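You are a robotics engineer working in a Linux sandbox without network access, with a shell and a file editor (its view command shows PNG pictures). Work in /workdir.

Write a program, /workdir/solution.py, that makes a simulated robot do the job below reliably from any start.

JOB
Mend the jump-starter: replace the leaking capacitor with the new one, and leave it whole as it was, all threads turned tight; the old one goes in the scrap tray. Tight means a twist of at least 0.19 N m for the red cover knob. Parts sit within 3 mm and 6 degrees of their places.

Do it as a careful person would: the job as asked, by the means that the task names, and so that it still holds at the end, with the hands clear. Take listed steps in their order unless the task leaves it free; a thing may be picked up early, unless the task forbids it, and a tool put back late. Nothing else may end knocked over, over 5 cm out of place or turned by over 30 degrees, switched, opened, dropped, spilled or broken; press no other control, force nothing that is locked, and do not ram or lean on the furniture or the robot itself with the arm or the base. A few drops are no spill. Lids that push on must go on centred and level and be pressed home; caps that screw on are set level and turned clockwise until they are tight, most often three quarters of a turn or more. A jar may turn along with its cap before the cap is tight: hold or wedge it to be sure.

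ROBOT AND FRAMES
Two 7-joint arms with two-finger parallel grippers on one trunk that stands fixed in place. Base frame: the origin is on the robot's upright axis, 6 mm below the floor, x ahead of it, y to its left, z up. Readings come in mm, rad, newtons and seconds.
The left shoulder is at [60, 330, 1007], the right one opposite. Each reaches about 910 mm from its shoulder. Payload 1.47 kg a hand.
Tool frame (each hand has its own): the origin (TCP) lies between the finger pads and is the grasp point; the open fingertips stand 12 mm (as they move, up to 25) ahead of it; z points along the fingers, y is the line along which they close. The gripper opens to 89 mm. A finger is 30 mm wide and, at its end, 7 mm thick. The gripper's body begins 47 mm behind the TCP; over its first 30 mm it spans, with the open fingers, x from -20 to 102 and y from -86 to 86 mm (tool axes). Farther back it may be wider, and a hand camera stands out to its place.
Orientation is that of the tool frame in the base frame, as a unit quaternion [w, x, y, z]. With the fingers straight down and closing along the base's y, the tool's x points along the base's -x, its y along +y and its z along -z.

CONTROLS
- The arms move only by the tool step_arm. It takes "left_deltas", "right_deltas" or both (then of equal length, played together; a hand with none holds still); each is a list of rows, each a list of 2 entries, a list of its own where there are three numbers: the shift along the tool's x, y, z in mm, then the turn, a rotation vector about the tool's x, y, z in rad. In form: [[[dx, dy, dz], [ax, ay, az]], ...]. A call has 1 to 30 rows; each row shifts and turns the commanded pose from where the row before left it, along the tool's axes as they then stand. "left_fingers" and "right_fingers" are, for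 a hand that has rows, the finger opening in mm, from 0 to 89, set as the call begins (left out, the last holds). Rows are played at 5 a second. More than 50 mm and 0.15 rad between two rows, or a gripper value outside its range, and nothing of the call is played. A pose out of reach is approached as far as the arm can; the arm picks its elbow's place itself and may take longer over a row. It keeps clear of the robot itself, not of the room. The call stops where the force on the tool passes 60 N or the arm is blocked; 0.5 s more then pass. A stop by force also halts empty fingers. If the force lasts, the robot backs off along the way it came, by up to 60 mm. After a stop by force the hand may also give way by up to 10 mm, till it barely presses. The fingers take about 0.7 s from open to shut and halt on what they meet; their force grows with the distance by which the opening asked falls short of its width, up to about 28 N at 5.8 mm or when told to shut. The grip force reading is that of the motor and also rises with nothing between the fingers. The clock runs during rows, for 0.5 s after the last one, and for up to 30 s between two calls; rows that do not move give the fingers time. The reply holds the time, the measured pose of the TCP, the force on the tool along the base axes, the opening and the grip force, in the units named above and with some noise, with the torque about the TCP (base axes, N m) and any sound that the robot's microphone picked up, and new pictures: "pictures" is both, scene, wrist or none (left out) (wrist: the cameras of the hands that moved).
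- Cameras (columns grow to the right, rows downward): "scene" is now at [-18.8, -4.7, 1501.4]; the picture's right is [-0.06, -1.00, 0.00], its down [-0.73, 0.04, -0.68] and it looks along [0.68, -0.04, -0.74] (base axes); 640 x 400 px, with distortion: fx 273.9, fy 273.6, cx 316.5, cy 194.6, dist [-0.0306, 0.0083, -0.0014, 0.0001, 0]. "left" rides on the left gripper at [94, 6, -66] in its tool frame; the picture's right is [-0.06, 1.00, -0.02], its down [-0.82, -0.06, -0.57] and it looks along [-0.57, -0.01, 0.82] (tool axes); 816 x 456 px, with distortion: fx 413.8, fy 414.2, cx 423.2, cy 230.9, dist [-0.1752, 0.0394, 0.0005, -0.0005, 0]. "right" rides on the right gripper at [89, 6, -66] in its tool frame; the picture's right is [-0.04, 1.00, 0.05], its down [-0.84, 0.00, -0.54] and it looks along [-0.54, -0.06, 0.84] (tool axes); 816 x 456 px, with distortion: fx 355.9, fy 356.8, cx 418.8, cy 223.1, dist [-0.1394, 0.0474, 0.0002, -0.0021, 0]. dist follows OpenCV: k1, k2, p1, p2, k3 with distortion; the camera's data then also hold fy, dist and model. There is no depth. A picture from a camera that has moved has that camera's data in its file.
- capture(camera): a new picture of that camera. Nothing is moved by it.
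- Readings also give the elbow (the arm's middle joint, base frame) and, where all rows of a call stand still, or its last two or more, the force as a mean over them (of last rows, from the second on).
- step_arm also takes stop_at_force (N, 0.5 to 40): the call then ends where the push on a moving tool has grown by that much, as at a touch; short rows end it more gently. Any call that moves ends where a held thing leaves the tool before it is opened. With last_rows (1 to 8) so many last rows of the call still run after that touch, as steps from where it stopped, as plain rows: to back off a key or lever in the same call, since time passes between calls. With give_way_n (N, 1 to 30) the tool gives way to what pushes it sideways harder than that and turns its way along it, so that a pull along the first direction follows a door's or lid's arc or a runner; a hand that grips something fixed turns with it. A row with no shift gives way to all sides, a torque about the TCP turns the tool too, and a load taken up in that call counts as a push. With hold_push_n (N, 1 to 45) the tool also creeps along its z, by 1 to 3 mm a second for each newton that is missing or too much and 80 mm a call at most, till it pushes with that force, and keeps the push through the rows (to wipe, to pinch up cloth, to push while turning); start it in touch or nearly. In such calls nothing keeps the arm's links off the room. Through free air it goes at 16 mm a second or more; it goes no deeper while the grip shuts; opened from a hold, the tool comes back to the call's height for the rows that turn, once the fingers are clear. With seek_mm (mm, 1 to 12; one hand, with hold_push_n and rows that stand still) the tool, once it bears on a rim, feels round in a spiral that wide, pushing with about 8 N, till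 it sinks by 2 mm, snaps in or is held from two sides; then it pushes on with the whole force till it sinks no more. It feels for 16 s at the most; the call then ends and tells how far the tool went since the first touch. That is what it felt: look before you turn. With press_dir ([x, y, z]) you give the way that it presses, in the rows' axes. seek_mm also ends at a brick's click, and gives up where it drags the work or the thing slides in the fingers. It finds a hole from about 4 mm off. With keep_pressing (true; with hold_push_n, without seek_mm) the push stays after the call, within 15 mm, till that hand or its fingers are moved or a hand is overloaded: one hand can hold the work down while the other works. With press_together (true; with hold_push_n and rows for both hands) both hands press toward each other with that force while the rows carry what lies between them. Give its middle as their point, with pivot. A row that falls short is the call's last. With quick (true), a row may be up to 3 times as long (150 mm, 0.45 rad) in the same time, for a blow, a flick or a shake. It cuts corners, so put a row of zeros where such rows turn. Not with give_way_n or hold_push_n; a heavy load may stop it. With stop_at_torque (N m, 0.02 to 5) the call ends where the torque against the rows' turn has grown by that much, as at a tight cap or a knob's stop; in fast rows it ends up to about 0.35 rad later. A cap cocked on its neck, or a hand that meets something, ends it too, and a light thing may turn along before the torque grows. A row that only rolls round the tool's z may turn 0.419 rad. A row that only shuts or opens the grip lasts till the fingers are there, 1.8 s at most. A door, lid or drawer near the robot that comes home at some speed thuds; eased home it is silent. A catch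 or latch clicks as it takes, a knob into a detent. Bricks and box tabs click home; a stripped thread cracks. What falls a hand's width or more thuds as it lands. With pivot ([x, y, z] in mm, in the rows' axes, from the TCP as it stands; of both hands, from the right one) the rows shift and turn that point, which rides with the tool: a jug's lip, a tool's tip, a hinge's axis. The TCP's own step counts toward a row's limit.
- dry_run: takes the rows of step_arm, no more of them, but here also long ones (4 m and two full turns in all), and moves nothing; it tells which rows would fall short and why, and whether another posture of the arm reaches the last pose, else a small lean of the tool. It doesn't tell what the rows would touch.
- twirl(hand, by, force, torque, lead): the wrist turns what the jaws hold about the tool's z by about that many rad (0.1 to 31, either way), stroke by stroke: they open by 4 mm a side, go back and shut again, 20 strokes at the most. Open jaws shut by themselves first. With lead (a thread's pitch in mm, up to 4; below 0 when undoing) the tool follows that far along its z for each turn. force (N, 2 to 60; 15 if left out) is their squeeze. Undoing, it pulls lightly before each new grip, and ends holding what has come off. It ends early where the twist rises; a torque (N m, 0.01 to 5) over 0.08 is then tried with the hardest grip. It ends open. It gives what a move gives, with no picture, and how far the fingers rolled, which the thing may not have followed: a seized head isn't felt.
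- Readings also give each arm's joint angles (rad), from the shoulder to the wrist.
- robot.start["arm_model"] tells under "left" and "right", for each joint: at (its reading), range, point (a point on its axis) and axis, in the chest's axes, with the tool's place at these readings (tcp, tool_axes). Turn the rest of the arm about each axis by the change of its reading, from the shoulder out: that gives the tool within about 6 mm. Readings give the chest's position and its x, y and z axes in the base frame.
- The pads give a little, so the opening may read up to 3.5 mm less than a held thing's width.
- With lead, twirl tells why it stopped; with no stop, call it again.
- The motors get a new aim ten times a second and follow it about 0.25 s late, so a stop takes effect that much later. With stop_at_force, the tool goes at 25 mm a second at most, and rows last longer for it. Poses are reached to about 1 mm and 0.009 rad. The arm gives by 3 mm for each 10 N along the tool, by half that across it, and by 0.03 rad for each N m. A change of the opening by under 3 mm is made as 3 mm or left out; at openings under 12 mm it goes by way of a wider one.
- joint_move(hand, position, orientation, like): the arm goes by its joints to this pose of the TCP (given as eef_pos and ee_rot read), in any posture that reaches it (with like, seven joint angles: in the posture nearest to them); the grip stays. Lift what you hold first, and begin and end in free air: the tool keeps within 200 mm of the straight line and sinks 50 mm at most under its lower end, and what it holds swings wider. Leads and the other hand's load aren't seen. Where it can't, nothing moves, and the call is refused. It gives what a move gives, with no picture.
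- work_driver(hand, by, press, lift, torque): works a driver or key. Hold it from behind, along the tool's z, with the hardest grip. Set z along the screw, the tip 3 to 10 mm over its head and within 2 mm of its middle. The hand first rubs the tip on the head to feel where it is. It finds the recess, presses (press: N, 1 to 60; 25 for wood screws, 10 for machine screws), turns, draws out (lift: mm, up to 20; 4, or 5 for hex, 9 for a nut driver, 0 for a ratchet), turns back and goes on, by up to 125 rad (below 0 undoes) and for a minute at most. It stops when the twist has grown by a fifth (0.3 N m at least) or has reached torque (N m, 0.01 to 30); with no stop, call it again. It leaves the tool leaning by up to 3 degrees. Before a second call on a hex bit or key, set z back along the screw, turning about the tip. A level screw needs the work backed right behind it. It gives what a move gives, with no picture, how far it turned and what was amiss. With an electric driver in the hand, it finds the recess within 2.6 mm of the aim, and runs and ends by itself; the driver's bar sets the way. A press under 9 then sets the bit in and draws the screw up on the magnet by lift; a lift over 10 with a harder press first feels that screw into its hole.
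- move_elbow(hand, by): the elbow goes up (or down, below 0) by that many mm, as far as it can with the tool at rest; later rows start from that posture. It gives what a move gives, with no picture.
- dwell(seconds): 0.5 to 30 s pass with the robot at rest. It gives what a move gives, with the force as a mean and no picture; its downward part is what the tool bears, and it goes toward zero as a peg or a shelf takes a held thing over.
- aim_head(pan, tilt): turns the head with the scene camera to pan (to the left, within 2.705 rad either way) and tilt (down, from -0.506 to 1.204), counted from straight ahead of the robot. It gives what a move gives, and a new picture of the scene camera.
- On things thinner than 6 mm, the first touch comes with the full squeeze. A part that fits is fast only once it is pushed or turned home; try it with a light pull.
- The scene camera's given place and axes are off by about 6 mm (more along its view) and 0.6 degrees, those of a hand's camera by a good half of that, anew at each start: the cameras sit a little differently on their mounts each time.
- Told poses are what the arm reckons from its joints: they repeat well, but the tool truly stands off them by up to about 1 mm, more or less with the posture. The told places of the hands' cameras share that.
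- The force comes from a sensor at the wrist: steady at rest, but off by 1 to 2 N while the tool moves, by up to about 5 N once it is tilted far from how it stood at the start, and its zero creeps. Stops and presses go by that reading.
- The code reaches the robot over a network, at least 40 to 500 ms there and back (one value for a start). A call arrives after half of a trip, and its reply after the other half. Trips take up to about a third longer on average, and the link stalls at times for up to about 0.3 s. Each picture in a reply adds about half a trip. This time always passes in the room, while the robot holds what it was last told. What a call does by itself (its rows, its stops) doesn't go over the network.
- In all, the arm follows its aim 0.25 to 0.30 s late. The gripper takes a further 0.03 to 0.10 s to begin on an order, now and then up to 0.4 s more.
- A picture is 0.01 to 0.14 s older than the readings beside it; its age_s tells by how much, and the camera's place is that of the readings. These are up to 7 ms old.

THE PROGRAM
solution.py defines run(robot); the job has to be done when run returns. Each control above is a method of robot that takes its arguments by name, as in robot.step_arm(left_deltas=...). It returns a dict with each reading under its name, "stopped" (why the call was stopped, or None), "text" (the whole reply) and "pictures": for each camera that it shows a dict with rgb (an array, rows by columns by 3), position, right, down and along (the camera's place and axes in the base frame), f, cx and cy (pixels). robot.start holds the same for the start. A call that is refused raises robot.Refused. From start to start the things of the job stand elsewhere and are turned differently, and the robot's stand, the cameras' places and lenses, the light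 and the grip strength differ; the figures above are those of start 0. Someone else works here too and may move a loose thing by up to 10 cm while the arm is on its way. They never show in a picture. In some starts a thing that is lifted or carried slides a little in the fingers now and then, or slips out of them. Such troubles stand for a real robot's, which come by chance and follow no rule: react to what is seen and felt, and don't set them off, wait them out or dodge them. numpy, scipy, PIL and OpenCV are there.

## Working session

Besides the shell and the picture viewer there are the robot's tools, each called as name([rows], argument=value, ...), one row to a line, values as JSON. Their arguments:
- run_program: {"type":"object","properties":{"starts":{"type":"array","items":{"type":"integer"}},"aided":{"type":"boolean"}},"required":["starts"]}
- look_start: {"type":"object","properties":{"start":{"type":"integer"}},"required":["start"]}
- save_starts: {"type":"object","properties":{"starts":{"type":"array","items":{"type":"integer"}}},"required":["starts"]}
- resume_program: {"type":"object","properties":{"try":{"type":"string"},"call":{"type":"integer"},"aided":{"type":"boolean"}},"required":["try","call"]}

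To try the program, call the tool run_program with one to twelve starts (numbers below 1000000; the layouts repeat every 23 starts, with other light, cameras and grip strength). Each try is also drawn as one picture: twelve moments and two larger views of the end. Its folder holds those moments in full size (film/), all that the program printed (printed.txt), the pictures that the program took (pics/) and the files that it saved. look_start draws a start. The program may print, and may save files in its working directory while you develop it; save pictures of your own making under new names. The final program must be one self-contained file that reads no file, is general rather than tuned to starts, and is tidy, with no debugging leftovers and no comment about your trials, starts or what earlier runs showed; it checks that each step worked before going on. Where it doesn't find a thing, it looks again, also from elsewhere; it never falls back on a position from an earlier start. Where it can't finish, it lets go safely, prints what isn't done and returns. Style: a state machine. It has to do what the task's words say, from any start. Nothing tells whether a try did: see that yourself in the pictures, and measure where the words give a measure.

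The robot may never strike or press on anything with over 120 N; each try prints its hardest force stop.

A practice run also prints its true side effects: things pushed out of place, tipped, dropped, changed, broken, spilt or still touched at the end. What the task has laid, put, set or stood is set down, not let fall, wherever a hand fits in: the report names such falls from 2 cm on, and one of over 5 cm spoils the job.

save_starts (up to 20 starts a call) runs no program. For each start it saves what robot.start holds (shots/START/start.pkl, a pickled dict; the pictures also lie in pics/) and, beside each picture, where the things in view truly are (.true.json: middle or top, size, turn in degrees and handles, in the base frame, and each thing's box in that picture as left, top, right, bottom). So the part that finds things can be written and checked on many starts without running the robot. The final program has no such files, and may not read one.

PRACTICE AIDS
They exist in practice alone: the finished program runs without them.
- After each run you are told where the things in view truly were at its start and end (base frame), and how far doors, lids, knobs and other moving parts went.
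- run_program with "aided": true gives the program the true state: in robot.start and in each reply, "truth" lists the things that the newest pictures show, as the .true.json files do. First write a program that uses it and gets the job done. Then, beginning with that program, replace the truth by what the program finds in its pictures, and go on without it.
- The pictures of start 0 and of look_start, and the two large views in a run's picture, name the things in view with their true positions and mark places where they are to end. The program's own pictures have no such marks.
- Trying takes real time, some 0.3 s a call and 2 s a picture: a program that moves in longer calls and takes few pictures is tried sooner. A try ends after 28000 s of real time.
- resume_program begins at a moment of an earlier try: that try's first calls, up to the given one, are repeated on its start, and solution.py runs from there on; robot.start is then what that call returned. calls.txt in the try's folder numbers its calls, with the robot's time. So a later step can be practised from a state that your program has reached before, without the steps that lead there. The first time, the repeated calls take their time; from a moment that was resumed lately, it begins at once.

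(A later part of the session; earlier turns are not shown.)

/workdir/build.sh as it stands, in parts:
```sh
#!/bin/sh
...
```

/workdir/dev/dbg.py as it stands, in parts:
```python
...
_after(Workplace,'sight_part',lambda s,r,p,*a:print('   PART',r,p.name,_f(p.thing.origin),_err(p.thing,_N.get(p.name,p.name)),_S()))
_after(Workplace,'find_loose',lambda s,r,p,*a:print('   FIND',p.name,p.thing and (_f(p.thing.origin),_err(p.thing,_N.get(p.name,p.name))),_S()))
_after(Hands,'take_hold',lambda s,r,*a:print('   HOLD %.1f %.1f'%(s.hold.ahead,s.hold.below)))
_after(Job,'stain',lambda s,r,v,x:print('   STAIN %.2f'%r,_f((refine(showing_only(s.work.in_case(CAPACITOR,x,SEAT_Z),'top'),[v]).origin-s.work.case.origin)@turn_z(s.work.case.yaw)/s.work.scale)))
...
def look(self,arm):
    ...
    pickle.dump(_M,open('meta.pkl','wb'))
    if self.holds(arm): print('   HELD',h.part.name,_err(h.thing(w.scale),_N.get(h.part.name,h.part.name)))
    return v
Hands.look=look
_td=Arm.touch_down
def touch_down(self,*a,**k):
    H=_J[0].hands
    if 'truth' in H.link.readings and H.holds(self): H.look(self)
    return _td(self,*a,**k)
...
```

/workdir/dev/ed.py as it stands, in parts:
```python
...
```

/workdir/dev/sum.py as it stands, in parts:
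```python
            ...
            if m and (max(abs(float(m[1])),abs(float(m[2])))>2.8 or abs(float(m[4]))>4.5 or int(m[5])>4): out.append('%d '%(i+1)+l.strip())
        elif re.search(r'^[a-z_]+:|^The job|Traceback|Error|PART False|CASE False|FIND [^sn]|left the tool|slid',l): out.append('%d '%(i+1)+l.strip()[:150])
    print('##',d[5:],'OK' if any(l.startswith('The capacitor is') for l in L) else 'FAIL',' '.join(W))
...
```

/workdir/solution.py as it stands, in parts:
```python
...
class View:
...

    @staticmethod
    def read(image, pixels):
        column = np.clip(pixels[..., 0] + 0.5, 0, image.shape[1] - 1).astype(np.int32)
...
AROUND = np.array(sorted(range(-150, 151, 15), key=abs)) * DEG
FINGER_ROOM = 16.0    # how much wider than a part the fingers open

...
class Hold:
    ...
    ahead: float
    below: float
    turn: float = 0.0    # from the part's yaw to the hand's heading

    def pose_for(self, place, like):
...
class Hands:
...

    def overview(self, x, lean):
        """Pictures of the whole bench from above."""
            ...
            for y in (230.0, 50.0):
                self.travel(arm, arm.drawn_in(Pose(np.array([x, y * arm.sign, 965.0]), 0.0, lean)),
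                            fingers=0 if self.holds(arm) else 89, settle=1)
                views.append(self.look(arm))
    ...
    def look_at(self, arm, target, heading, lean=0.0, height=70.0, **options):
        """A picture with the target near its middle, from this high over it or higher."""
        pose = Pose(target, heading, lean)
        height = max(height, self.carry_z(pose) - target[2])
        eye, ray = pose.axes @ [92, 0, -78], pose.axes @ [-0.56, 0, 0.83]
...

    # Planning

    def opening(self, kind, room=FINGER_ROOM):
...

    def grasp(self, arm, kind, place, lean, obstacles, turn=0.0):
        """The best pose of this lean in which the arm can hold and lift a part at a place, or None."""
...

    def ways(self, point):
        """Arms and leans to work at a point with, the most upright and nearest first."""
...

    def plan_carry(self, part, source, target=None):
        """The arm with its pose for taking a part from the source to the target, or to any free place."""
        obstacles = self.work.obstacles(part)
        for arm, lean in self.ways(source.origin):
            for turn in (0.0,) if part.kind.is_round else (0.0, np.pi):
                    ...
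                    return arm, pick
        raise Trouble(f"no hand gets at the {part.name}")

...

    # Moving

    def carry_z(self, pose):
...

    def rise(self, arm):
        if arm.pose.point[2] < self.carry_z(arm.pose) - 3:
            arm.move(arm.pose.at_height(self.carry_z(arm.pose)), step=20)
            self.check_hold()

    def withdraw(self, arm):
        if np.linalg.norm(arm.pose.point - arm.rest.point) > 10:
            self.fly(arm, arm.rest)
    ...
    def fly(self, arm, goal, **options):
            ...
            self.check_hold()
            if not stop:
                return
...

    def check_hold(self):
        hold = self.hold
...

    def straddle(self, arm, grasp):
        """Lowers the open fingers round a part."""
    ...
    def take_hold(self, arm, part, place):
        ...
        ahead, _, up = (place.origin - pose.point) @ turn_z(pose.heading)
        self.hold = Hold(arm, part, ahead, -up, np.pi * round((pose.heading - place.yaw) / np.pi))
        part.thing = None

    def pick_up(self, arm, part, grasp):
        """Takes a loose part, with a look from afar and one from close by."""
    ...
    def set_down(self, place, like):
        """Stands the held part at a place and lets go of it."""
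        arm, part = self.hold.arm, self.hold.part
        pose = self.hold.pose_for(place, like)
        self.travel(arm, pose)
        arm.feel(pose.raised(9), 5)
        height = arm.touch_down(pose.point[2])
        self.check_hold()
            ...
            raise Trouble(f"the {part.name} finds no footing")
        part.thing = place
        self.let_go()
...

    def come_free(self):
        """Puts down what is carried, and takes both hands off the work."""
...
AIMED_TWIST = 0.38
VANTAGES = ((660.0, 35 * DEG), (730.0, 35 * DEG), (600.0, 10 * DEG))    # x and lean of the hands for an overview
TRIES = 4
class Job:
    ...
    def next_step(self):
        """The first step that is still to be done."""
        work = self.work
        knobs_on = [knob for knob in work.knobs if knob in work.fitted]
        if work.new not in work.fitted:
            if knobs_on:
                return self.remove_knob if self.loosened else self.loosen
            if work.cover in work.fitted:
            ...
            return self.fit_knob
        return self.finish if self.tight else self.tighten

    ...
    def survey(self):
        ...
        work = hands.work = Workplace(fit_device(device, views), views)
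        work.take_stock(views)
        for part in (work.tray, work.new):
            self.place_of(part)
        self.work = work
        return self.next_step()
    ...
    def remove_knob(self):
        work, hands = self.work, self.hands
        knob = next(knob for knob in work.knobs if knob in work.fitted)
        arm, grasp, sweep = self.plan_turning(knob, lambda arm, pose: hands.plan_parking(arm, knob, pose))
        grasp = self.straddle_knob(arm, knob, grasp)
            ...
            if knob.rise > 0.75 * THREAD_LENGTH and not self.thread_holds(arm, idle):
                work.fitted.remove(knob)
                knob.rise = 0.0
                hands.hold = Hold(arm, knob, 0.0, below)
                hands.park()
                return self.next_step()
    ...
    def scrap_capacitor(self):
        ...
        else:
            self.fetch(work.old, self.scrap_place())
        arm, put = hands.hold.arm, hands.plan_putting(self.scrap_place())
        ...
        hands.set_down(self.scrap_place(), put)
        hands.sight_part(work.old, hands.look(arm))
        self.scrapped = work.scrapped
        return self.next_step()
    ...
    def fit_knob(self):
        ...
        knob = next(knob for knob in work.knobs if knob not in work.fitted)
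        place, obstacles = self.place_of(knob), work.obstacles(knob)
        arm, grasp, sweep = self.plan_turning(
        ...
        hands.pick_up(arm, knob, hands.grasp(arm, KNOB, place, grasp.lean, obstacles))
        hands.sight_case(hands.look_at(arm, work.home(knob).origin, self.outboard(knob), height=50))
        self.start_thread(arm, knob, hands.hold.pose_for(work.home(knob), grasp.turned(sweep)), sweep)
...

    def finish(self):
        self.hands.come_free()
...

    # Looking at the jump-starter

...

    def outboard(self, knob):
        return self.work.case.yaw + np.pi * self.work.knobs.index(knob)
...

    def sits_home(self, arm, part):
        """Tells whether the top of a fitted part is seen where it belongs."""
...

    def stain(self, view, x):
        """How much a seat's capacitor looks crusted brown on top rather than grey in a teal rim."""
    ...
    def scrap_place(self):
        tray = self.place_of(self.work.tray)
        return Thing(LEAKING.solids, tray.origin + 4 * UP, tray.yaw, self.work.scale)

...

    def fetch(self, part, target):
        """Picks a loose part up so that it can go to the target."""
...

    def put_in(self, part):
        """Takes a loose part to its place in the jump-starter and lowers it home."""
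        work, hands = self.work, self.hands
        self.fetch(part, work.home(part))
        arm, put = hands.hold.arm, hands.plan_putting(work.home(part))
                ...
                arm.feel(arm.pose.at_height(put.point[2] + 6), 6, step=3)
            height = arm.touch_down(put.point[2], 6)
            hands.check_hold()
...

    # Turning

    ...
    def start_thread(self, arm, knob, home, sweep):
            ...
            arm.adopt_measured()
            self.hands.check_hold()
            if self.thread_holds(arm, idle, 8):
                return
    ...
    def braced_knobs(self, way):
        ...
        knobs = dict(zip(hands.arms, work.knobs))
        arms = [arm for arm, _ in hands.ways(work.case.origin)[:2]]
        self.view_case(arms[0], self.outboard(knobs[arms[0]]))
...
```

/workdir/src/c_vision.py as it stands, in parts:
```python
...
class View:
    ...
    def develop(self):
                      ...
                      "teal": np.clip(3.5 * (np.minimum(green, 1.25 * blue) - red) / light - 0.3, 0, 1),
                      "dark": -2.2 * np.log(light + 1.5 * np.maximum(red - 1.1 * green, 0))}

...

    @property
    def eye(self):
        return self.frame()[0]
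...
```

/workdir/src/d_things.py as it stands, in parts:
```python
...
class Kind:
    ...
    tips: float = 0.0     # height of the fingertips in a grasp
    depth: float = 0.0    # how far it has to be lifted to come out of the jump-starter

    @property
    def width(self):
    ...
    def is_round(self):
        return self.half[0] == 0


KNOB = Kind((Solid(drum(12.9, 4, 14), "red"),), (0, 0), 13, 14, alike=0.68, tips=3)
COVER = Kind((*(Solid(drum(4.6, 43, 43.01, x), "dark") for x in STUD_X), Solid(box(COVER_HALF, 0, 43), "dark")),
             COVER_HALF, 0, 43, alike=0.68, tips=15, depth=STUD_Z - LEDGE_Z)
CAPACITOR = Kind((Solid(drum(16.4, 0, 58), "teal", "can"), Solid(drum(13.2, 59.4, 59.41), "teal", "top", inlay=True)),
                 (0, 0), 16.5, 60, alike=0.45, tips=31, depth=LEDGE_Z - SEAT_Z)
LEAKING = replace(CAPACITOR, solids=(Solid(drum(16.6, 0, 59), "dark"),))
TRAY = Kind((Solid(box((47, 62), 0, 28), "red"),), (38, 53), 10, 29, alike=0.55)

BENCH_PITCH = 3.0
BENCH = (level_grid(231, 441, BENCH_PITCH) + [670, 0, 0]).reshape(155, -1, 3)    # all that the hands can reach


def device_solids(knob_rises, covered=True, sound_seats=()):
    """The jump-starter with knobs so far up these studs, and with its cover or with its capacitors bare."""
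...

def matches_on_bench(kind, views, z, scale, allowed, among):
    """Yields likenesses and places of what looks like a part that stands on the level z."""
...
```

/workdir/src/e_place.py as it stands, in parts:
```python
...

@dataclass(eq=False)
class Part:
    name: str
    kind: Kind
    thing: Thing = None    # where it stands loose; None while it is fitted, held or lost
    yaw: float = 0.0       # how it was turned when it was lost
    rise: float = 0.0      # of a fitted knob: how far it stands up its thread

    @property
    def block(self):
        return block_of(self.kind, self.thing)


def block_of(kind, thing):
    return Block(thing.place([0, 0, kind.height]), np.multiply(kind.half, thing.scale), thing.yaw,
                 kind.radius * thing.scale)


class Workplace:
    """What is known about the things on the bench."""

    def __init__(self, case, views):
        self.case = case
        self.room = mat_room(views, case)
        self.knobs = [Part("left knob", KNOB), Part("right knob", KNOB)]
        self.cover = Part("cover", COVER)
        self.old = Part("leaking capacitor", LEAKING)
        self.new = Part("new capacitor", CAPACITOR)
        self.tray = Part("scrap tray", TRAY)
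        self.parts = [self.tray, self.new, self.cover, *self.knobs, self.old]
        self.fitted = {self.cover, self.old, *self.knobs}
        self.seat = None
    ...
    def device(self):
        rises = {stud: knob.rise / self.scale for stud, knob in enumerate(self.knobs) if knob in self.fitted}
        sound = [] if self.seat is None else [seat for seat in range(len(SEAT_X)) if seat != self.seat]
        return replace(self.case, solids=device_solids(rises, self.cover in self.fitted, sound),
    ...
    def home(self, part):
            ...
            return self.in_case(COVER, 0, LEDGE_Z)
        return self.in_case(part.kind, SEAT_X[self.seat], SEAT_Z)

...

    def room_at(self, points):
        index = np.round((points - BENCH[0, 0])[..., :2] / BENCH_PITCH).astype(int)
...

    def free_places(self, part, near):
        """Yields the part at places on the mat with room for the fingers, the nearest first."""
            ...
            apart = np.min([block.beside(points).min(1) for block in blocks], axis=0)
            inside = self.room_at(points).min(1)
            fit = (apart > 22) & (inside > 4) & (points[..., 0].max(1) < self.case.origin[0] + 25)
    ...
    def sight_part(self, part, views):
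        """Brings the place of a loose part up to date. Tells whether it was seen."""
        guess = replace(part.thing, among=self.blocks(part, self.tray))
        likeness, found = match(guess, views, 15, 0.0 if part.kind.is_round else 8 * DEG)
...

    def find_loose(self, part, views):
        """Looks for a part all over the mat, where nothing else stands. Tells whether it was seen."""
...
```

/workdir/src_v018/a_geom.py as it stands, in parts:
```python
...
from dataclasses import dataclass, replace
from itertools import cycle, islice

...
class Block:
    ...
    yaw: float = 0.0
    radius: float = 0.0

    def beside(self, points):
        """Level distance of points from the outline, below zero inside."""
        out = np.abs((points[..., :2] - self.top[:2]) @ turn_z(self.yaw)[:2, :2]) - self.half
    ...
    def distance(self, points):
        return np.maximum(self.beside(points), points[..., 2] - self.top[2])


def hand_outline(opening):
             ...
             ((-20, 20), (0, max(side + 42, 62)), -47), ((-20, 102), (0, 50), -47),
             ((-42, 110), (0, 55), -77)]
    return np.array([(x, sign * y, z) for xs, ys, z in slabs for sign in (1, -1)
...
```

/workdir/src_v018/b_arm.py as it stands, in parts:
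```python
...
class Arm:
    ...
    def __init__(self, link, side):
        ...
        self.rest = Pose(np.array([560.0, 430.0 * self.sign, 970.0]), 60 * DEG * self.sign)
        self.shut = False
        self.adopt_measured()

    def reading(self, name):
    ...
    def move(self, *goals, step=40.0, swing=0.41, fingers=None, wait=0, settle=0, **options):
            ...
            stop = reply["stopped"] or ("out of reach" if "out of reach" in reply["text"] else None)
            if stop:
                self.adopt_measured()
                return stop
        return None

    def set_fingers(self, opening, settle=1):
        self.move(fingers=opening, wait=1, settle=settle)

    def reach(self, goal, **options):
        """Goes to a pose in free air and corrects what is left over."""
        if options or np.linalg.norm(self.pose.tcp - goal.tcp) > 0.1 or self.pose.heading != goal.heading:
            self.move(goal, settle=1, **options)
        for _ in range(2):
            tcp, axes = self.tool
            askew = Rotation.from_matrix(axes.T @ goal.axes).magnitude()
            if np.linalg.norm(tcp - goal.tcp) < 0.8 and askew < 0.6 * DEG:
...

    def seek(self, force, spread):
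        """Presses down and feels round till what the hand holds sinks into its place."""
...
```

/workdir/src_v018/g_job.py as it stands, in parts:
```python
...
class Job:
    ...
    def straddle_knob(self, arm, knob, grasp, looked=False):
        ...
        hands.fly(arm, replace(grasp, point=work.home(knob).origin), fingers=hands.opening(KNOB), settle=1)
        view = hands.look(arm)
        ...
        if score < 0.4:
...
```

```bash
cd /workdir && grep see runs/023_start71/log.txt; cat > /tmp/a.py <<'E'
exec(open('dev/ds.py').read())
ims=[]
for d in ['runs/022_start72','runs/022_start74','runs/022_start78','runs/022_start81']:
    R=Run(d); m=[m for m in R.M if 'find_leak' in m['why']][0]; v=R.view(m); t=true(m,'leaking capacitor',np.zeros(3))
    c=np.array(t['centre']); c[2]=t['foot_top_z'][1]
    ims.append(crop(draw(v,[]),v.project(c),80))
for f,c in (('384',(640,124,745)),('396',(570,230,745)),('413',(565,245,745)),('427',(565,245,745))):
    v=View(loadpic('runs/023_start71/pics/%s_left.png'%f),Camera()); ims.append(crop(draw(v,[]),v.project(np.array(c,float)),80))
mont(ims,'/tmp/m.png',4)
E
python3 /tmp/a.py
```

```text
  see ([640.0, 116.0, 741.0], [26.0, 26.0, 14.0], -64.0, 180, [734.0, 748.0])
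  see ([567.0, 238.0, 741.0], [26.0, 26.0, 14.0], 136.0, 180, [734.0, 748.0])
  see ([570.0, 227.0, 796.0], [26.0, 26.0, 14.0], -160.0, 90, [778.0, 813.0])
  see ([556.0, 252.0, 741.0], [26.0, 26.0, 14.0], -82.0, 0, [734.0, 748.0])
  see ([560.0, 238.0, 799.0], [26.0, 26.0, 14.0], -160.0, 90, [784.0, 815.0])
  see ([564.0, 240.0, 747.0], [26.0, 26.0, 14.0], -151.0, 90, [734.0, 760.0])
```

View /tmp/m.png

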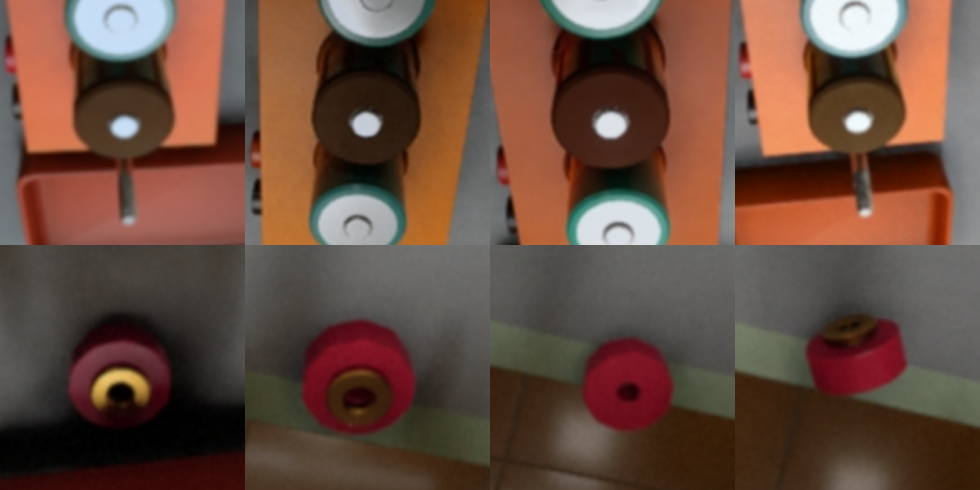

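```bash
cd /workdir && cp -r src src_v022 && cat > dev/cov.py <<'E'
exec(open('/workdir/dev/ds.py').read())
names=Counter(); P={'knob':[],'cap':[],'tray':[]}
for s in range(43):
    seen=set()
    for f in glob.glob('shots/%d/pics/*scene*.true.json'%s):
        T=json.load(open(f)); T=T if isinstance(T,list) else T.get('things',T)
        for t in T:
            if 'centre' not in t: continue
            names[t['name']]+=1
            k={'red cover knob':'knob','capacitor':'cap','scrap tray':'tray'}.get(t['name'])
            if k: P[k].append(t['centre'])
print(names)
for k in P: P[k]=np.array(P[k]); print(k,len(P[k]),P[k].min(0),P[k].max(0))
R=Run('runs/022_start72')
def synth(side,pose):
    m=[m for m in R.M if m['side']==side][0]; v=R.view(m); tcp,ax=m['tool']
    v.told=(pose.tcp+pose.axes@ax.T@(v.told[0]-tcp), pose.axes@ax.T@v.told[1]); return v
class L: readings={'left_ee_rot':[0,0,1,0],'right_ee_rot':[0,0,1,0],'left_eef_pos':[0,0,0],'right_eef_pos':[0,0,0]}
A={s:Arm(L,s) for s in('left','right')}
ims=[]
for x,z,lean in eval(sys.argv[1]):
    V=[]
    for side in A:
        for y in (230.,50.):
            p=A[side].drawn_in(Pose(np.array([x,y*A[side].sign,z]),0.,lean*DEG)); V.append(synth(side,p))
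    vis=lambda pts:sum(np.isfinite(v.read(v.raw[...,0],v.project(pts))).astype(int) for v in V)
    g=vis(BENCH+UP*740); xs=BENCH[:,0,0]
    print(x,z,lean,p.point,{k:np.bincount(vis(P[k]),minlength=5).tolist() for k in P},'x range',xs[(g[:,147]>0)][[0,-1]])
    im=(g[::-1,::-1]*60).astype(np.uint8); im=cv2.cvtColor(im,cv2.COLOR_GRAY2BGR)
    for k,c in zip(P,((0,0,255),(0,200,0),(255,0,0))):
        for q in P[k]: cv2.circle(im,(int((441-q[1])/3),int((901-q[0])/3)),1,c,-1)
    ims.append(im)
mont(ims,'/tmp/m.png',3)
E
python3 dev/cov.py "[(660,965,35),(595,1080,28),(640,1020,20),(620,1000,25),(650,1000,15),(680,1040,25)]"
```

```text
Counter({'red cover knob': 86, 'capacitor': 43, 'black cover': 43, 'boxed cell': 41, 'scrap tray': 38, 'jump-starter case': 35, 'card pack': 32, 'shipping label': 15, 'label feeder': 6, 'leaflet': 2})
knob 86 [ 641. -118.  821.] [722. 283. 850.]
cap 43 [548.   8. 761.] [806. 260. 783.]
tray 38 [ 624. -257.  744.] [717.  29. 764.]
660 965 35 [660. -50. 965.] {'knob': [0, 2, 6, 53, 25], 'cap': [2, 1, 13, 16, 11], 'tray': [0, 0, 7, 22, 9]} x range [529. 901.]
595 1080 28 [ 595.  -50. 1080.] {'knob': [0, 0, 0, 15, 71], 'cap': [0, 0, 0, 0, 43], 'tray': [0, 0, 0, 9, 29]} x range [439. 901.]
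640 1020 20 [ 640.  -50. 1020.] {'knob': [0, 0, 0, 42, 44], 'cap': [0, 0, 0, 16, 27], 'tray': [0, 0, 0, 19, 19]} x range [439. 871.]
620 1000 25 [ 620.  -50. 1000.] {'knob': [0, 0, 2, 46, 38], 'cap': [0, 0, 1, 19, 23], 'tray': [0, 0, 0, 23, 15]} x range [439. 874.]
650 1000 15 [ 650.  -50. 1000.] {'knob': [0, 0, 2, 49, 35], 'cap': [0, 0, 7, 17, 19], 'tray': [0, 0, 0, 25, 13]} x range [439. 847.]
680 1040 25 [ 680.  -50. 1040.] {'knob': [0, 0, 0, 31, 55], 'cap': [0, 0, 5, 17, 21], 'tray': [0, 0, 0, 15, 23]} x range [439. 901.]
```

View /tmp/m.png

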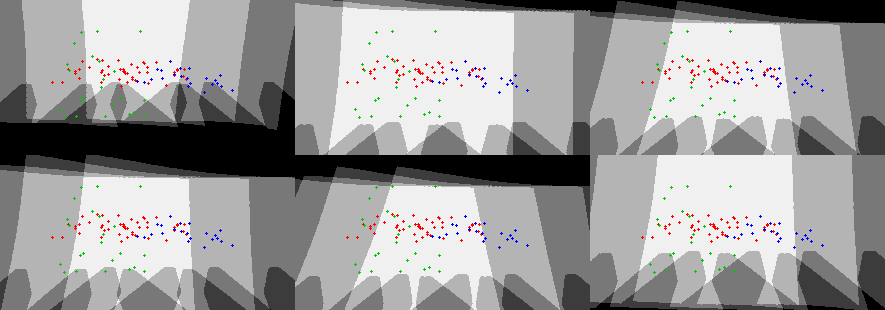

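```bash
cd /workdir && cat > /tmp/a.py <<'E'
import glob,json,numpy as np,collections
P=collections.defaultdict(list)
for f in glob.glob('shots/*/pics/*.true.json'):
    T=json.load(open(f)); T=T if isinstance(T,list) else T.get('things',T)
    for t in T:
        if 'centre' in t: P[t['name']].append(t['centre'])
for k,v in P.items():
    v=np.array(v); d=np.linalg.norm(v[:,:2]-[670,0],axis=1); print(k,len(v),v.min(0),v.max(0),d.min().round())
E
python3 /tmp/a.py; grep -n "h-60 l70\|h9\|h8" runs/024_start77/log.txt | head -5 | cut -c1-200; head -12 runs/024_start77/log.txt | cut -c1-160
```

```text
capacitor 129 [548.   8. 761.] [806. 260. 783.] 71.0
black cover 129 [643. -42. 792.] [718. 210. 818.] 12.0
red cover knob 258 [ 641. -118.  821.] [722. 283. 850.] 14.0
boxed cell 123 [ 522. -430.  750.] [ 658. -161.  787.] 166.0
jump-starter case 105 [642. -42. 777.] [717. 210. 801.] 12.0
scrap tray 114 [ 624. -257.  744.] [717.  29. 764.] 13.0
card pack 96 [ 653. -392.  742.] [ 759. -130.  761.] 133.0
shipping label 45 [ 641. -523.  805.] [ 733. -308.  824.] 309.0
label feeder 18 [ 674. -526.  768.] [ 730. -330.  774.] 335.0
leaflet 6 [ 830. -132.  863.] [934.  11. 866.] 160.0
2:l [637.8 136.6 905.6] h90 l0 52.0 [0.3 0.5 0.  1.5 0.  1.1 1.9] 
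3:l [638.2 137.6 905.3] h90 l0 35.6 [ 0.3  0.5 -0.   1.5  0.   1.1  1.9] 
4:l [649.6 230.6 905.9] h90 l0 35.6 [ 0.2  0.5 -0.1  1.5  0.   1.1  1.7] 
5:l [649.5 229.5 794.6] h90 l-0 35.6 [ 0.2  0.6 -0.1  1.7  0.   0.9  1.7] 
6:l [648.9 230.4 881.4] h90 l-0 52.0 [ 0.2  0.5 -0.1  1.6  0.   1.1  1.7] 
r [ 559.5 -429.9  970.7] h-60 l0 52.0 [-0.1  0.1 -0.1  1.9  0.   1.2  0.8] 
l [637.8 136.6 905.6] h90 l0 52.0 [0.3 0.5 0.  1.5 0.  1.1 1.9] 
l [638.2 137.6 905.3] h90 l0 35.6 [ 0.3  0.5 -0.   1.5  0.   1.1  1.9] 
l [649.6 230.6 905.9] h90 l0 35.6 [ 0.2  0.5 -0.1  1.5  0.   1.1  1.7] 
l [649.5 229.5 794.6] h90 l-0 35.6 [ 0.2  0.6 -0.1  1.7  0.   0.9  1.7] 
l [648.9 230.4 881.4] h90 l-0 52.0 [ 0.2  0.5 -0.1  1.6  0.   1.1  1.7] 
  see ([650.0, 230.0, 768.0], [36.0, 36.0, 66.0], 163.0, 0, [735.0, 801.0])
l [649.6 230.3 877.1] h-60 l70 55.3 [-1.   1.3  1.2  1.5 -3.  -0.6  1.5] 
gap 36.0
l [649.4 230.4 812.3] h-59 l70 36.0 [-0.9  1.4  0.9  1.5 -2.6 -0.6  1. ] 
l [649.3 230.1 812.3] h-59 l10 36.0 [ 0.2  1.3 -0.3  0.5 -2.7 -1.3  2.1] out of reach
  see ([650.0, 230.0, 813.0], [36.0, 36.0, 66.0], -178.0, 60, [774.0, 852.0])
```

```bash
cd /workdir && cat > /tmp/e.py <<'E'
exec(open('/workdir/dev/ed.py').read())
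# geometry
sub('a','''    radius: float = 0.0

    def beside''','''    radius: float = 0.0
    hollow: bool = False

    def beside''')
sub('a','''        return np.maximum(self.beside(points), points[..., 2] - self.top[2])
''','''        beside = self.beside(points)
        return np.maximum(np.abs(beside + 2) - 2 if self.hollow else beside, points[..., 2] - self.top[2])
''')
sub('a','((-42, 110), (0, 55), -77)]','((-42, 110), (0, 55), -77), ((-50, 50), (0, 55), -120), ((-55, 55), (0, 55), -170)]')
# arm
sub('b','''        self.shut = False
''','''        self.shut = False
        self.hold = None
''')
sub('b','''            if stop:
                self.adopt_measured()
                return stop
        return None
''','''            if stop:
                self.adopt_measured()
            if self.hold and ("left the tool" in reply["text"] or abs(self.gap - self.hold.width) > 3.5):
                self.note_loss()
            if stop:
                return stop
        return None

    def note_loss(self):
        hold, self.hold = self.hold, None
        self.adopt_measured()
        hold.part.lose(self.pose.heading - hold.turn)
        hold.part.fallen = True
        raise Trouble(f"the {hold.part.name} has slipped out of the fingers")
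''')
between('b','    def touch_down','    def seek','''    def touch_down(self, z, force=3.0, beyond=5.0):
        """Lowers the hand till it bears on something, so far under z at most. Returns how far over z it is."""
        height = np.inf
        for _ in range(3):
            touched = self.feel(self.pose.at_height(z - beyond), force, step=1.4)
            before, height = height, self.measured.point[2] - z
            if not touched or height < 1.5 or before - height < 0.7:
                break
        return height

''')
# vision
sub('c','''                      "dark": -2.2''','''                      "brass": np.clip(4 * (green - blue) / (red + 10) - 0.5, 0, 1),
                      "dark": -2.2''')
# things
sub('d','''to come out of the jump-starter
''','''to come out of the jump-starter
    sole: str = None      # the colour by which its underside differs from its top
''')
sub('d','''        return self.half[0] == 0
''','''        return self.half[0] == 0

    def on_side(self):
        """The shape of a round part that lies with its top toward x."""
        body = self.solids[0]
        body = replace(body, corners=(body.corners - body.corners.mean(0))[:, ::-1] + UP * self.radius)
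        return replace(self, solids=(body,), half=(self.height / 2, self.radius), radius=0,
                       height=2 * self.radius, tips=1.5)

    def on_head(self):
        body = self.solids[0]
        return replace(self, solids=(replace(body, corners=UP * self.height - body.corners),), tips=1.5)
''')
sub('d','alike=0.68, tips=3)','alike=0.68, tips=3, sole="brass")')
sub('d','depth=LEDGE_Z - SEAT_Z)','depth=LEDGE_Z - SEAT_Z, sole="teal")')
sub('d','''LEAKING = replace(CAPACITOR, solids=(Solid(drum(16.6, 0, 59), "dark"),))''','''LEAKING = replace(CAPACITOR, sole=None,
                  solids=(Solid(drum(16.6, 0, 59), "dark"), Solid(drum(4.4, 60, 60.01), "dark", inlay=True)))''')
# workplace
between('e','@dataclass(eq=False)','class Workplace','''class Part:
    def __init__(self, name, upright):
        self.name = name
        self.upright, self.on_side, self.on_head = upright, upright.on_side(), upright.on_head()
        self.kind = upright    # its shape as it lies now
        self.thing = None      # where it lies loose; None while it is fitted, held or lost
        self.yaw = 0.0         # how it was turned when it was lost
        self.fallen = False    # it may lie in any way
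        self.rise = 0.0        # of a fitted knob: how far it stands up its thread

    @property
    def block(self):
        return block_of(self.kind, self.thing)

    @property
    def place(self):
        if not self.thing:
            raise Trouble(f"the {self.name} is not to be seen")
        return self.thing

    def lose(self, yaw):
        self.kind, self.thing, self.yaw = self.upright, None, yaw


def block_of(kind, thing):
    return Block(thing.place([0, 0, kind.height]), np.multiply(kind.half, thing.scale), thing.yaw,
                 kind.radius * thing.scale, hollow=kind is TRAY)


''')
sub('e','sound = [] if self.seat is None else [seat for','sound = [seat for')
sub('e','return self.in_case(part.kind, SEAT_X[self.seat], SEAT_Z)','return self.in_case(part.upright, SEAT_X[self.seat], SEAT_Z)')
sub('e','among=self.blocks(part, self.tray))','among=self.blocks(part))')
between('e','    def find_loose','    @property\n    def scrapped','''    def sight_fallen(self, part, views):
        """Finds out from views all round where a round part lies, and on which face."""
        guess = replace(part.thing, among=self.blocks(part))
        (likeness, thing), kind = max(
            ((match(replace(guess, solids=kind.solids), views, 33, 0.0 if kind.is_round else 90 * DEG), kind)
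             for kind in (part.upright, part.on_side, part.on_head)), key=lambda sighting: sighting[0][0])
        if likeness < kind.alike:
            raise Trouble(f"the {part.name} is not where it was")

        def shows_sole(view, face):
            return np.nan_to_num(view.read(view.share[kind.sole], view.project(thing.place(face)))).mean() > 0.4

        length, ring = part.upright.height, drum(5.8, 0, 0)
        if kind.is_round:
            kind = part.on_head if sum(shows_sole(view, ring + UP * length) for view in views) > 1 else part.upright
        else:
            end, view = max((((view.eye - thing.origin) @ turn_z(thing.yaw)[:, 0], view) for view in views),
                            key=lambda pair: abs(pair[0]))
            if shows_sole(view, ring[:, ::-1] + [np.sign(end) * length / 2, 0, kind.height / 2]) == (end > 0):
                thing = thing.moved(0, np.pi)
        part.kind, part.thing = kind, replace(thing, solids=kind.solids)

    def footings(self, part):
        """The levels on which a part may have come to lie, each with its extent on the bench grid."""
        blocks = self.blocks(*([self.tray] if part is self.old else []))
        yield self.bench_z, np.all([self.room > 0] + [block.beside(BENCH) > 3 for block in blocks], axis=0)
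        if part in self.knobs and self.cover in self.fitted:
            cover = block_of(COVER, self.home(self.cover))
            yield cover.top[2], np.all([cover.beside(BENCH) < 5] + [
                block_of(KNOB, self.home(knob)).beside(BENCH) > 5 for knob in self.fitted & set(self.knobs)], axis=0)

    def find_loose(self, part, views):
        """Looks for a part wherever nothing else stands. Tells whether it was seen."""
        best, scale = part.upright.alike, 1.0 if part is self.tray else self.scale
        kinds = (part.upright, part.on_side) if part.upright.is_round else (part.upright,)
        for kind, (z, allowed) in product(kinds, self.footings(part)):
            for likeness, thing in matches_on_level(kind, views, z, scale, allowed, self.blocks()):
                if likeness > best and on_grid(allowed, thing.place(0.4 * kind.base)).all():
                    yaw = part.yaw + wrap(2 * (thing.yaw - part.yaw)) / 2
                    best, part.kind, part.thing = likeness, kind, replace(thing, yaw=yaw)
            if best > 0.8:
                break
        part.fallen |= part.kind is not part.upright
        return best > part.upright.alike

    def take_stock(self, views):
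        """Finds again all that is not fitted, since it may have been moved. Returns the parts not seen."""
        moved = {part: (part.kind, part.thing) for part in self.loose if not self.sight_part(part, views)}
        for part in moved:
            part.lose(part.thing.yaw)
        missed = [part for part in self.parts
                  if not part.thing and part not in self.fitted and not self.find_loose(part, views)]
        for part in moved.keys() & missed:
            part.kind, part.thing = moved[part]
        return missed

''')
between('e','    def room_at','    def free_places','')
sub('e','self.room_at(points)','on_grid(self.room, points)')
sub('d','def matches_on_bench','def matches_on_level')
sub('d','''def device_solids''','''def on_grid(values, points):
    """What a map over the bench grid holds at these points."""
    index = np.round((points - BENCH[0, 0])[..., :2] / BENCH_PITCH).astype(int)
    index = np.clip(index, 0, np.array(values.shape) - 1)
    return values[index[..., 0], index[..., 1]]


def device_solids''')
sub('a','import cycle, islice','import cycle, islice, product')
E
python3 /tmp/e.py; cat > /tmp/a.py <<'E'
exec(open('dev/ds.py').read())
ims=[]
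for d in ['runs/022_start72','runs/022_start77','runs/022_start74','runs/022_start81']:
    ims.append(cv2.imread(sorted(glob.glob(d+'/film/*'))[5]))
mont(ims,'/tmp/m.png',2,0.7); print(ims[0].shape)
E
python3 /tmp/a.py
```

```text
(400, 640, 3)
```

View /tmp/m.png

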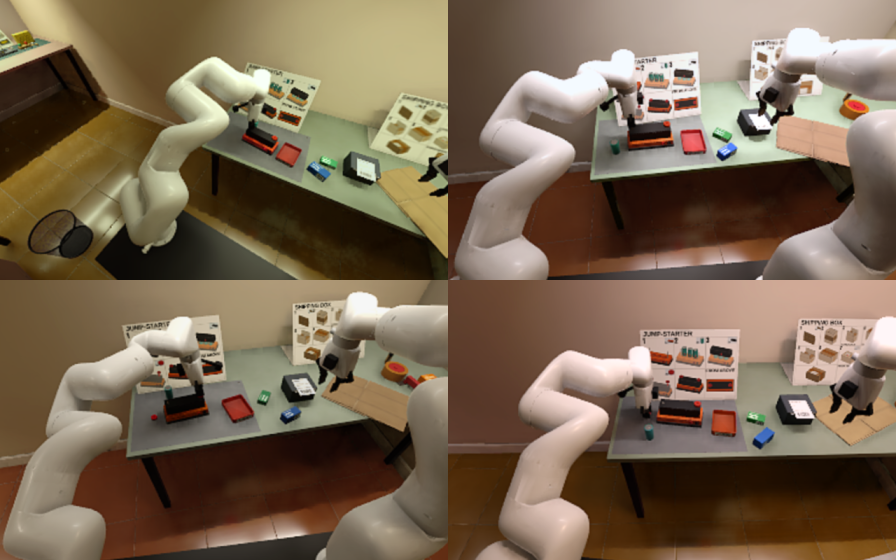

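```bash
cd /workdir && cat > /tmp/e.py <<'E'
exec(open('/workdir/dev/ed.py').read())
sub('f','''FINGER_ROOM =''','''QUARTER_TURN = (-20 * DEG, 70 * DEG)    # leans of a hand before and after it turns a part over
FINGER_ROOM =''')
sub('f','''    below: float
    turn''','''    below: float
    width: float
    turn''')
sub('f','''        self.hold = None

    def holds(self, arm):
        return self.hold is not None and self.hold.arm is arm
''','''
    @property
    def hold(self):
        return self.arms[0].hold or self.arms[1].hold
''')
sub('f','''        if self.holds(arm):
            held = self.hold.thing''','''        if arm.hold:
            held = arm.hold.thing''')
sub('f','def overview(self, x, lean)','def overview(self, x, z, lean)')
sub('f','''965.0]), 0.0, lean)),
                            fingers=0 if self.holds(arm) else 89, settle=1)''','''z]), 0.0, lean)), fingers=89, settle=1)''')
sub('f','        pose = Pose(target, heading, lean)\n','        pose = Pose(target, heading, max(lean, 0.0))\n')
between('f','    def grasp(','    def ways','''    def grasp(self, arm, kind, place, lean, obstacles, turn=0.0, centred=True):
        """The best pose of this lean in which the arm can hold and lift a part at a place, or None."""
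        tips = place.place([0, 0, kind.tips])
        outline = hand_outline(self.opening(kind))
        headings, offsets = [place.yaw + turn], [(0, 0, 0)]
        if kind.is_round:
            headings += [place.yaw + turn + np.pi, *(arm.bearing(tips) + AROUND)]
        if not centred:
            offsets = product(np.array([0, 0.5, -0.5, 1, -1]) * (8 + 0.7 * max(kind.half[0] - 10, 0)), (0, 5, -5), (0,))
        best, most = None, 2.5
        for offset, heading in product(offsets, headings):
            pose = Pose.with_tips_at(tips + turn_z(heading) @ offset, heading, lean)
            if arm.reaches(pose) and arm.reaches(pose.raised(self.work.free_z - place.origin[2])):
                room = min(clearance(pose, outline, obstacles), 14 if centred else 6)
                if room > most + 0.5:
                    best, most = pose, room
        return best

''')
between('f','        for arm, lean in self.ways(source.origin):','        raise Trouble(f"no hand','''        turns = (0.0,) if part.kind.is_round else (0.0, np.pi)
        for centred, (arm, lean), turn in product((True, False), self.ways(source.origin), turns):
            pick = self.grasp(arm, part.kind, source, lean, obstacles, turn, centred)
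            if pick and (self.grasp(arm, part.kind, target, lean, obstacles, turn) if target
                         else self.plan_parking(arm, part, pick, turn)):
                return arm, pick
''')
sub('f','''    # Moving
''','''    def plan_turning_over(self, arm, part):
        """A free place well inside the mat where the hand can lie low across its arm, with that heading as yaw."""
        outline, obstacles = hand_outline(self.opening(part.kind)), self.work.obstacles(part)
        for place in islice(self.work.free_places(part, part.place.origin), 0, None, 3):
            heading = arm.bearing(place.origin) - 80 * DEG * arm.sign
            poses = [Pose.with_tips_at(place.origin + 4 * UP, heading, lean) for lean in QUARTER_TURN]
            if on_grid(self.work.room, place.origin) > 45 and all(
                    arm.reaches(pose.raised(130)) and clearance(pose, outline, obstacles) > 5 for pose in poses):
                return replace(place, yaw=heading)
        raise Trouble(f"there is no room to turn the {part.name} over")

    # Moving
''')
between('f','    def rise(','    def withdraw','''    def rise(self, arm):
        if arm.pose.point[2] < self.carry_z(arm.pose) - 3:
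            arm.move(arm.pose.at_height(self.carry_z(arm.pose)), step=20)
        if arm.pose.lean > 45 * DEG:    # rolling a hand that lies low would flip the wrist
            arm.move(replace(arm.pose, lean=0.0))

''')
sub('f','''            self.check_hold()
            if not stop''','''            if not stop''')
between('f','    def check_hold','    def straddle','')
sub('f','self.hold = Hold(arm, part, ahead, -up, np.pi','arm.hold = Hold(arm, part, ahead, -up, arm.gap, np.pi')
between('f','        height = arm.touch_down(pose.point[2])','        part.thing = place','''        slack = part.kind.tips * place.scale + 4    # the part may have slid in the fingers, either way
        if not -slack < arm.touch_down(pose.point[2], beyond=slack + 2) < 25:
            raise Trouble(f"the {part.name} finds no footing")
''')
sub('f','''        hold, self.hold = self.hold, None
        hold.arm.set_fingers(self.opening(hold.part.kind))
        self.rise(hold.arm)
''','''        arm, part = self.hold.arm, self.hold.part
        arm.hold = None
        arm.set_fingers(self.opening(part.kind))
        self.rise(arm)
''')
sub('f','''    def come_free(self):''','''    def set_aside(self, part):
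        """Takes a loose part to a free place."""
        self.pick_up(part, *self.plan_carry(part, part.place))
        self.park()

    def within_reach(self, part, plan):
        """The result of a plan for a loose part. If there is none, the part is set aside first."""
        try:
            return plan()
        except Trouble:
            self.set_aside(part)
            return plan()

    def fetch(self, part, target):
        """Picks a loose part up so that it can go to the target."""
        self.pick_up(part, *self.within_reach(part, lambda: self.plan_carry(part, part.place, target)))

    def turn_over(self, part):
        """Brings a fallen part from its head to its side or from there upright, or first to where that can be done."""
        arm = self.arms[0]
        place = self.plan_turning_over(arm, part)
        grasp = self.grasp(arm, part.kind, part.place, QUARTER_TURN[0], self.work.obstacles(part))
        if not grasp:
            self.fetch(part, place)
            self.set_down(place, self.plan_putting(place))
            return
        self.pick_up(part, arm, grasp)
        self.travel(arm, Pose(place.origin, place.yaw, grasp.lean))
        low = Pose.with_tips_at(place.origin, place.yaw, QUARTER_TURN[1])
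        arm.move(low.at_height(arm.pose.point[2]), settle=1)
        arm.feel(low.raised(part.upright.height / 2), 5)
        arm.touch_down(low.point[2])
        part.thing = place
        self.let_go()

    def come_free(self):''')
sub('f','def pick_up(self, arm, part, grasp)','def pick_up(self, part, arm, grasp)')
sub('f','''    # Planning
''','''    def sight_fallen(self, part):
        middle = part.place.origin
        arm = self.nearest_arm(middle)
        self.work.sight_fallen(part, [self.look_at(arm, middle, arm.bearing(middle) + roll * DEG * arm.sign, fingers=89)
                                      for roll in (150, -90, -150)])

    # Planning
''')
between('f','    def ways','    def plan_carry','''    def arms_for(self, point):
        return sorted(self.arms, key=lambda arm: np.linalg.norm(point - arm.shoulder))

    def nearest_arm(self, point):
        return self.arms_for(point)[0]

    def ways(self, point):
        """Arms and leans to work at a point with, the most upright and nearest first."""
        return [(arm, lean) for lean in LEANS for arm in self.arms_for(point)]

''')
# job
sub('g','VANTAGES = ((660.0, 35 * DEG), (730.0, 35 * DEG), (600.0, 10 * DEG))    # x and lean of the hands for an overview',
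 'VANTAGES = ((595.0, 1060.0, 28 * DEG), (700.0, 965.0, 35 * DEG), (620.0, 965.0, 10 * DEG))    # x, z and lean')
between('g','        knobs_on = [knob','        if work.new not in','''        knobs_on = [knob for knob in work.knobs if knob in work.fitted]
        if any(part.fallen for part in work.parts if part is not work.old):
            return self.put_right
''')
sub('g','return self.finish if self.tight','return self.inspect if self.tight')
sub('g','''        work.take_stock(views)
        for part in (work.tray, work.new):
            self.place_of(part)
''','''        for part in work.take_stock(views):
            raise Trouble(f"the {part.name} is not to be seen")
''')
sub('g','''                work.fitted.remove(knob)
                knob.rise = 0.0
                hands.hold = Hold(arm, knob, 0.0, below)
''','''                work.fitted.remove(knob)
                knob.rise = 0.0
                arm.hold = Hold(arm, knob, 0.0, below, KNOB.width * work.scale)
''')
sub('g','''        work, hands = self.work, self.hands
        arm, _ = hands.ways(work.case.origin)[0]
''','''        work = self.work
        arm = self.hands.nearest_arm(work.case.origin)
''')
sub('g','self.fetch(work.old,','hands.fetch(work.old,')
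sub('g','''        hands.sight_part(work.old, hands.look(arm))
''','''        view = hands.look(arm)
        for part in (work.tray, work.old):
            hands.sight_part(part, view)
''')
between('g','        place, obstacles = self.place_of(knob)','        hands.sight_case(hands.look_at(arm, work.home(knob)','''
        def pick(arm, pose):
            return hands.grasp(arm, KNOB, knob.place, pose.lean, work.obstacles(knob))

        arm, grasp, sweep = hands.within_reach(knob, lambda: self.plan_turning(knob, pick))
        hands.pick_up(knob, arm, pick(arm, grasp))
''')
between('g','    def finish(self):','    # Looking at the jump','''    def inspect(self):
        """Takes the hands away and looks whether everything is as it should be."""
        work = self.work
        self.hands.come_free()
        views = self.hands.overview(*next(self.vantages))
        if not work.sight_case(views) or min(support(work.case, views, s.name) for s in work.case.solids) < 0.5:
            raise Trouble("the jump-starter does not look whole")
        if not work.take_stock(views) and not work.scrapped:
            self.setbacks[self.scrap_capacitor] += 1
            return self.scrap_capacitor
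        return self.finish

    def finish(self):
        self.hands.come_free()
        print("The capacitor is replaced, the jump-starter is closed and the old one is in the scrap tray.")

    def recover(self):
        """Frees the hands and looks how everything stands."""
        work, hands = self.work, self.hands
        hands.come_free()
        doubtful = {part for part in (work.cover, work.old, work.new) if part.fallen and not part.thing}
        work.fitted |= doubtful    # they may have fallen into their places
        views = []
        for vantage in VANTAGES:
            views += hands.overview(*vantage)
            if work.sight_case(views) or work.sight_case(views, 120, 30 * DEG):
                work.fitted -= {part for part in doubtful & work.fitted if self.off_home(part) > 15}
                if not work.take_stock(views):
                    break
        self.scrapped = self.scrapped or work.scrapped
        return self.next_step()

    def put_right(self):
        """Sees to it that a fallen part either sits in its place or stands upright on the bench."""
        work, hands = self.work, self.hands
        part = next(part for part in work.parts if part.fallen)
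        if part in work.fitted and self.off_home(part) > 3:
            self.take_out(part)
            hands.park()
        elif part not in work.fitted and part.upright.is_round:
            self.stand_up(part)
        part.fallen = False
        return self.next_step()

    def give_up(self):
        try:
            if self.hands.hold and self.setbacks[self.recover]:
                self.hands.lower_and_let_go()
            self.hands.come_free()
        except Trouble as trouble:
            print(f"give_up: {trouble}")
        work = self.work
        steps = {"the old capacitor is not in the scrap tray": self.scrapped,
                 "the new capacitor is not fitted": work and work.new in work.fitted,
                 "the jump-starter is not closed": not work or work.fitted >= {work.cover, *work.knobs},
                 "the knobs are not tightened": self.tight,
                 "the last check is not passed": False}
        print("Not done: " + "; ".join(step for step, done in steps.items() if not done) + ".")

''')
between('g','    @staticmethod\n    def place_of','    def outboard','')
between('g','    def sits_home','    def stain','''    def off_home(self, part, arm=None):
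        """How far from its place in the jump-starter the top of a part is seen."""
        arm = arm or self.hands.nearest_arm(self.work.case.origin)
        view = self.view_case(arm, arm.pose.heading)
        home = replace(self.work.home(part), solids=part.upright.solids[-1:])
        likeness, seen = match(home, [view], 15)
        return np.linalg.norm(seen.origin - home.origin) if likeness > 0.5 else np.inf

''')
sub('g','self.place_of(self.work.tray)','self.work.tray.place')
sub('g','Thing(LEAKING.solids, tray.origin','Thing(self.work.old.kind.solids, tray.origin')
between('g','    def fetch(self','    def put_in','')
sub('g','self.fetch(part, work.home','hands.fetch(part, work.home')
between('g','            height = arm.touch_down(put.point[2], 6)','    # Turning','''            height = arm.touch_down(put.point[2], 8, beyond=10)
            if height < 9:
                break
            arm.seek(8, 3)
        if not -8 < height < 9:
            raise Trouble(f"the {part.name} does not go home")
        work.fitted.add(part)
        hands.let_go()
        part.fallen = True    # till it is seen in its place
        if self.off_home(part, arm) > 3:
            raise Trouble(f"the {part.name} does not sit in its place")
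        part.fallen = False

    def stand_up(self, part):
        """Stands a fallen round part upright on the bench."""
        hands = self.hands
        for _ in range(6):
            hands.sight_fallen(part)
            if part.kind is part.upright:
                if part.place.origin[2] > self.work.bench_z + 10:
                    hands.set_aside(part)
                return
            hands.turn_over(part)
        raise Trouble(f"the {part.name} does not come to stand")

''')
sub('g','''            self.hands.check_hold()
''','')
sub('g','arms = [arm for arm, _ in hands.ways(work.case.origin)[:2]]','arms = hands.arms_for(work.case.origin)')
d='/workdir/dev/dbg.py'
sub(d,'if self.holds(arm)','if arm.hold'); sub(d,'H.holds(self)','self.hold')
sub(d,"_after(Hands,'take_hold',lambda s,r,*a:print(","""_K=lambda p:'up' if p.kind is p.upright else 'side' if p.kind is p.on_side else 'head'
_after(Workplace,'sight_fallen',lambda s,r,p,*a:print('   FALLEN',p.name,_K(p),_f(p.thing.origin),'%.0f'%(p.thing.yaw/DEG),_err(p.thing,_N.get(p.name,p.name)),_S()))
_after(Job,'off_home',lambda s,r,p,*a:print('   OFF',p.name,'%.1f'%r,_S()))
_after(Hands,'take_hold',lambda s,r,*a:print(""")
sub(d,"print('   FIND',p.name,","print('   FIND',p.name,_K(p),")
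sub('/workdir/dev/sum.py',"^The job|","^Not done|FALLEN|OFF.* ([2-9]\\.\\d|\\d\\d\\.\\d|inf) |")
E
python3 /tmp/e.py && ./build.sh && python3 -m pyflakes solution.py; grep -n "check_hold\|place_of\|holds(\|sits_home" solution.py; awk 'length>120' solution.py; ls dev
```

```text
1724 solution.py
1373:            if knob.rise > 0.75 * THREAD_LENGTH and not self.thread_holds(arm, idle):
1656:    def thread_holds(arm, idle, lift=12):
1677:            if self.thread_holds(arm, idle, 8):
cov.py
dbg.py
ds.py
e1.py
e2.py
e3.py
e4.py
e5.py
e6.py
e7.py
ed.py
f1.py
f2.py
f3.py
fh.py
geo.py
lib0.py
off.py
sum.py
sum.sh
t1.py
t2.py
t3.py
t4.py
t5.py
t6.py
t7.py
x1.py
x2.py
x3.py
python3.13: No module named pyflakes
```

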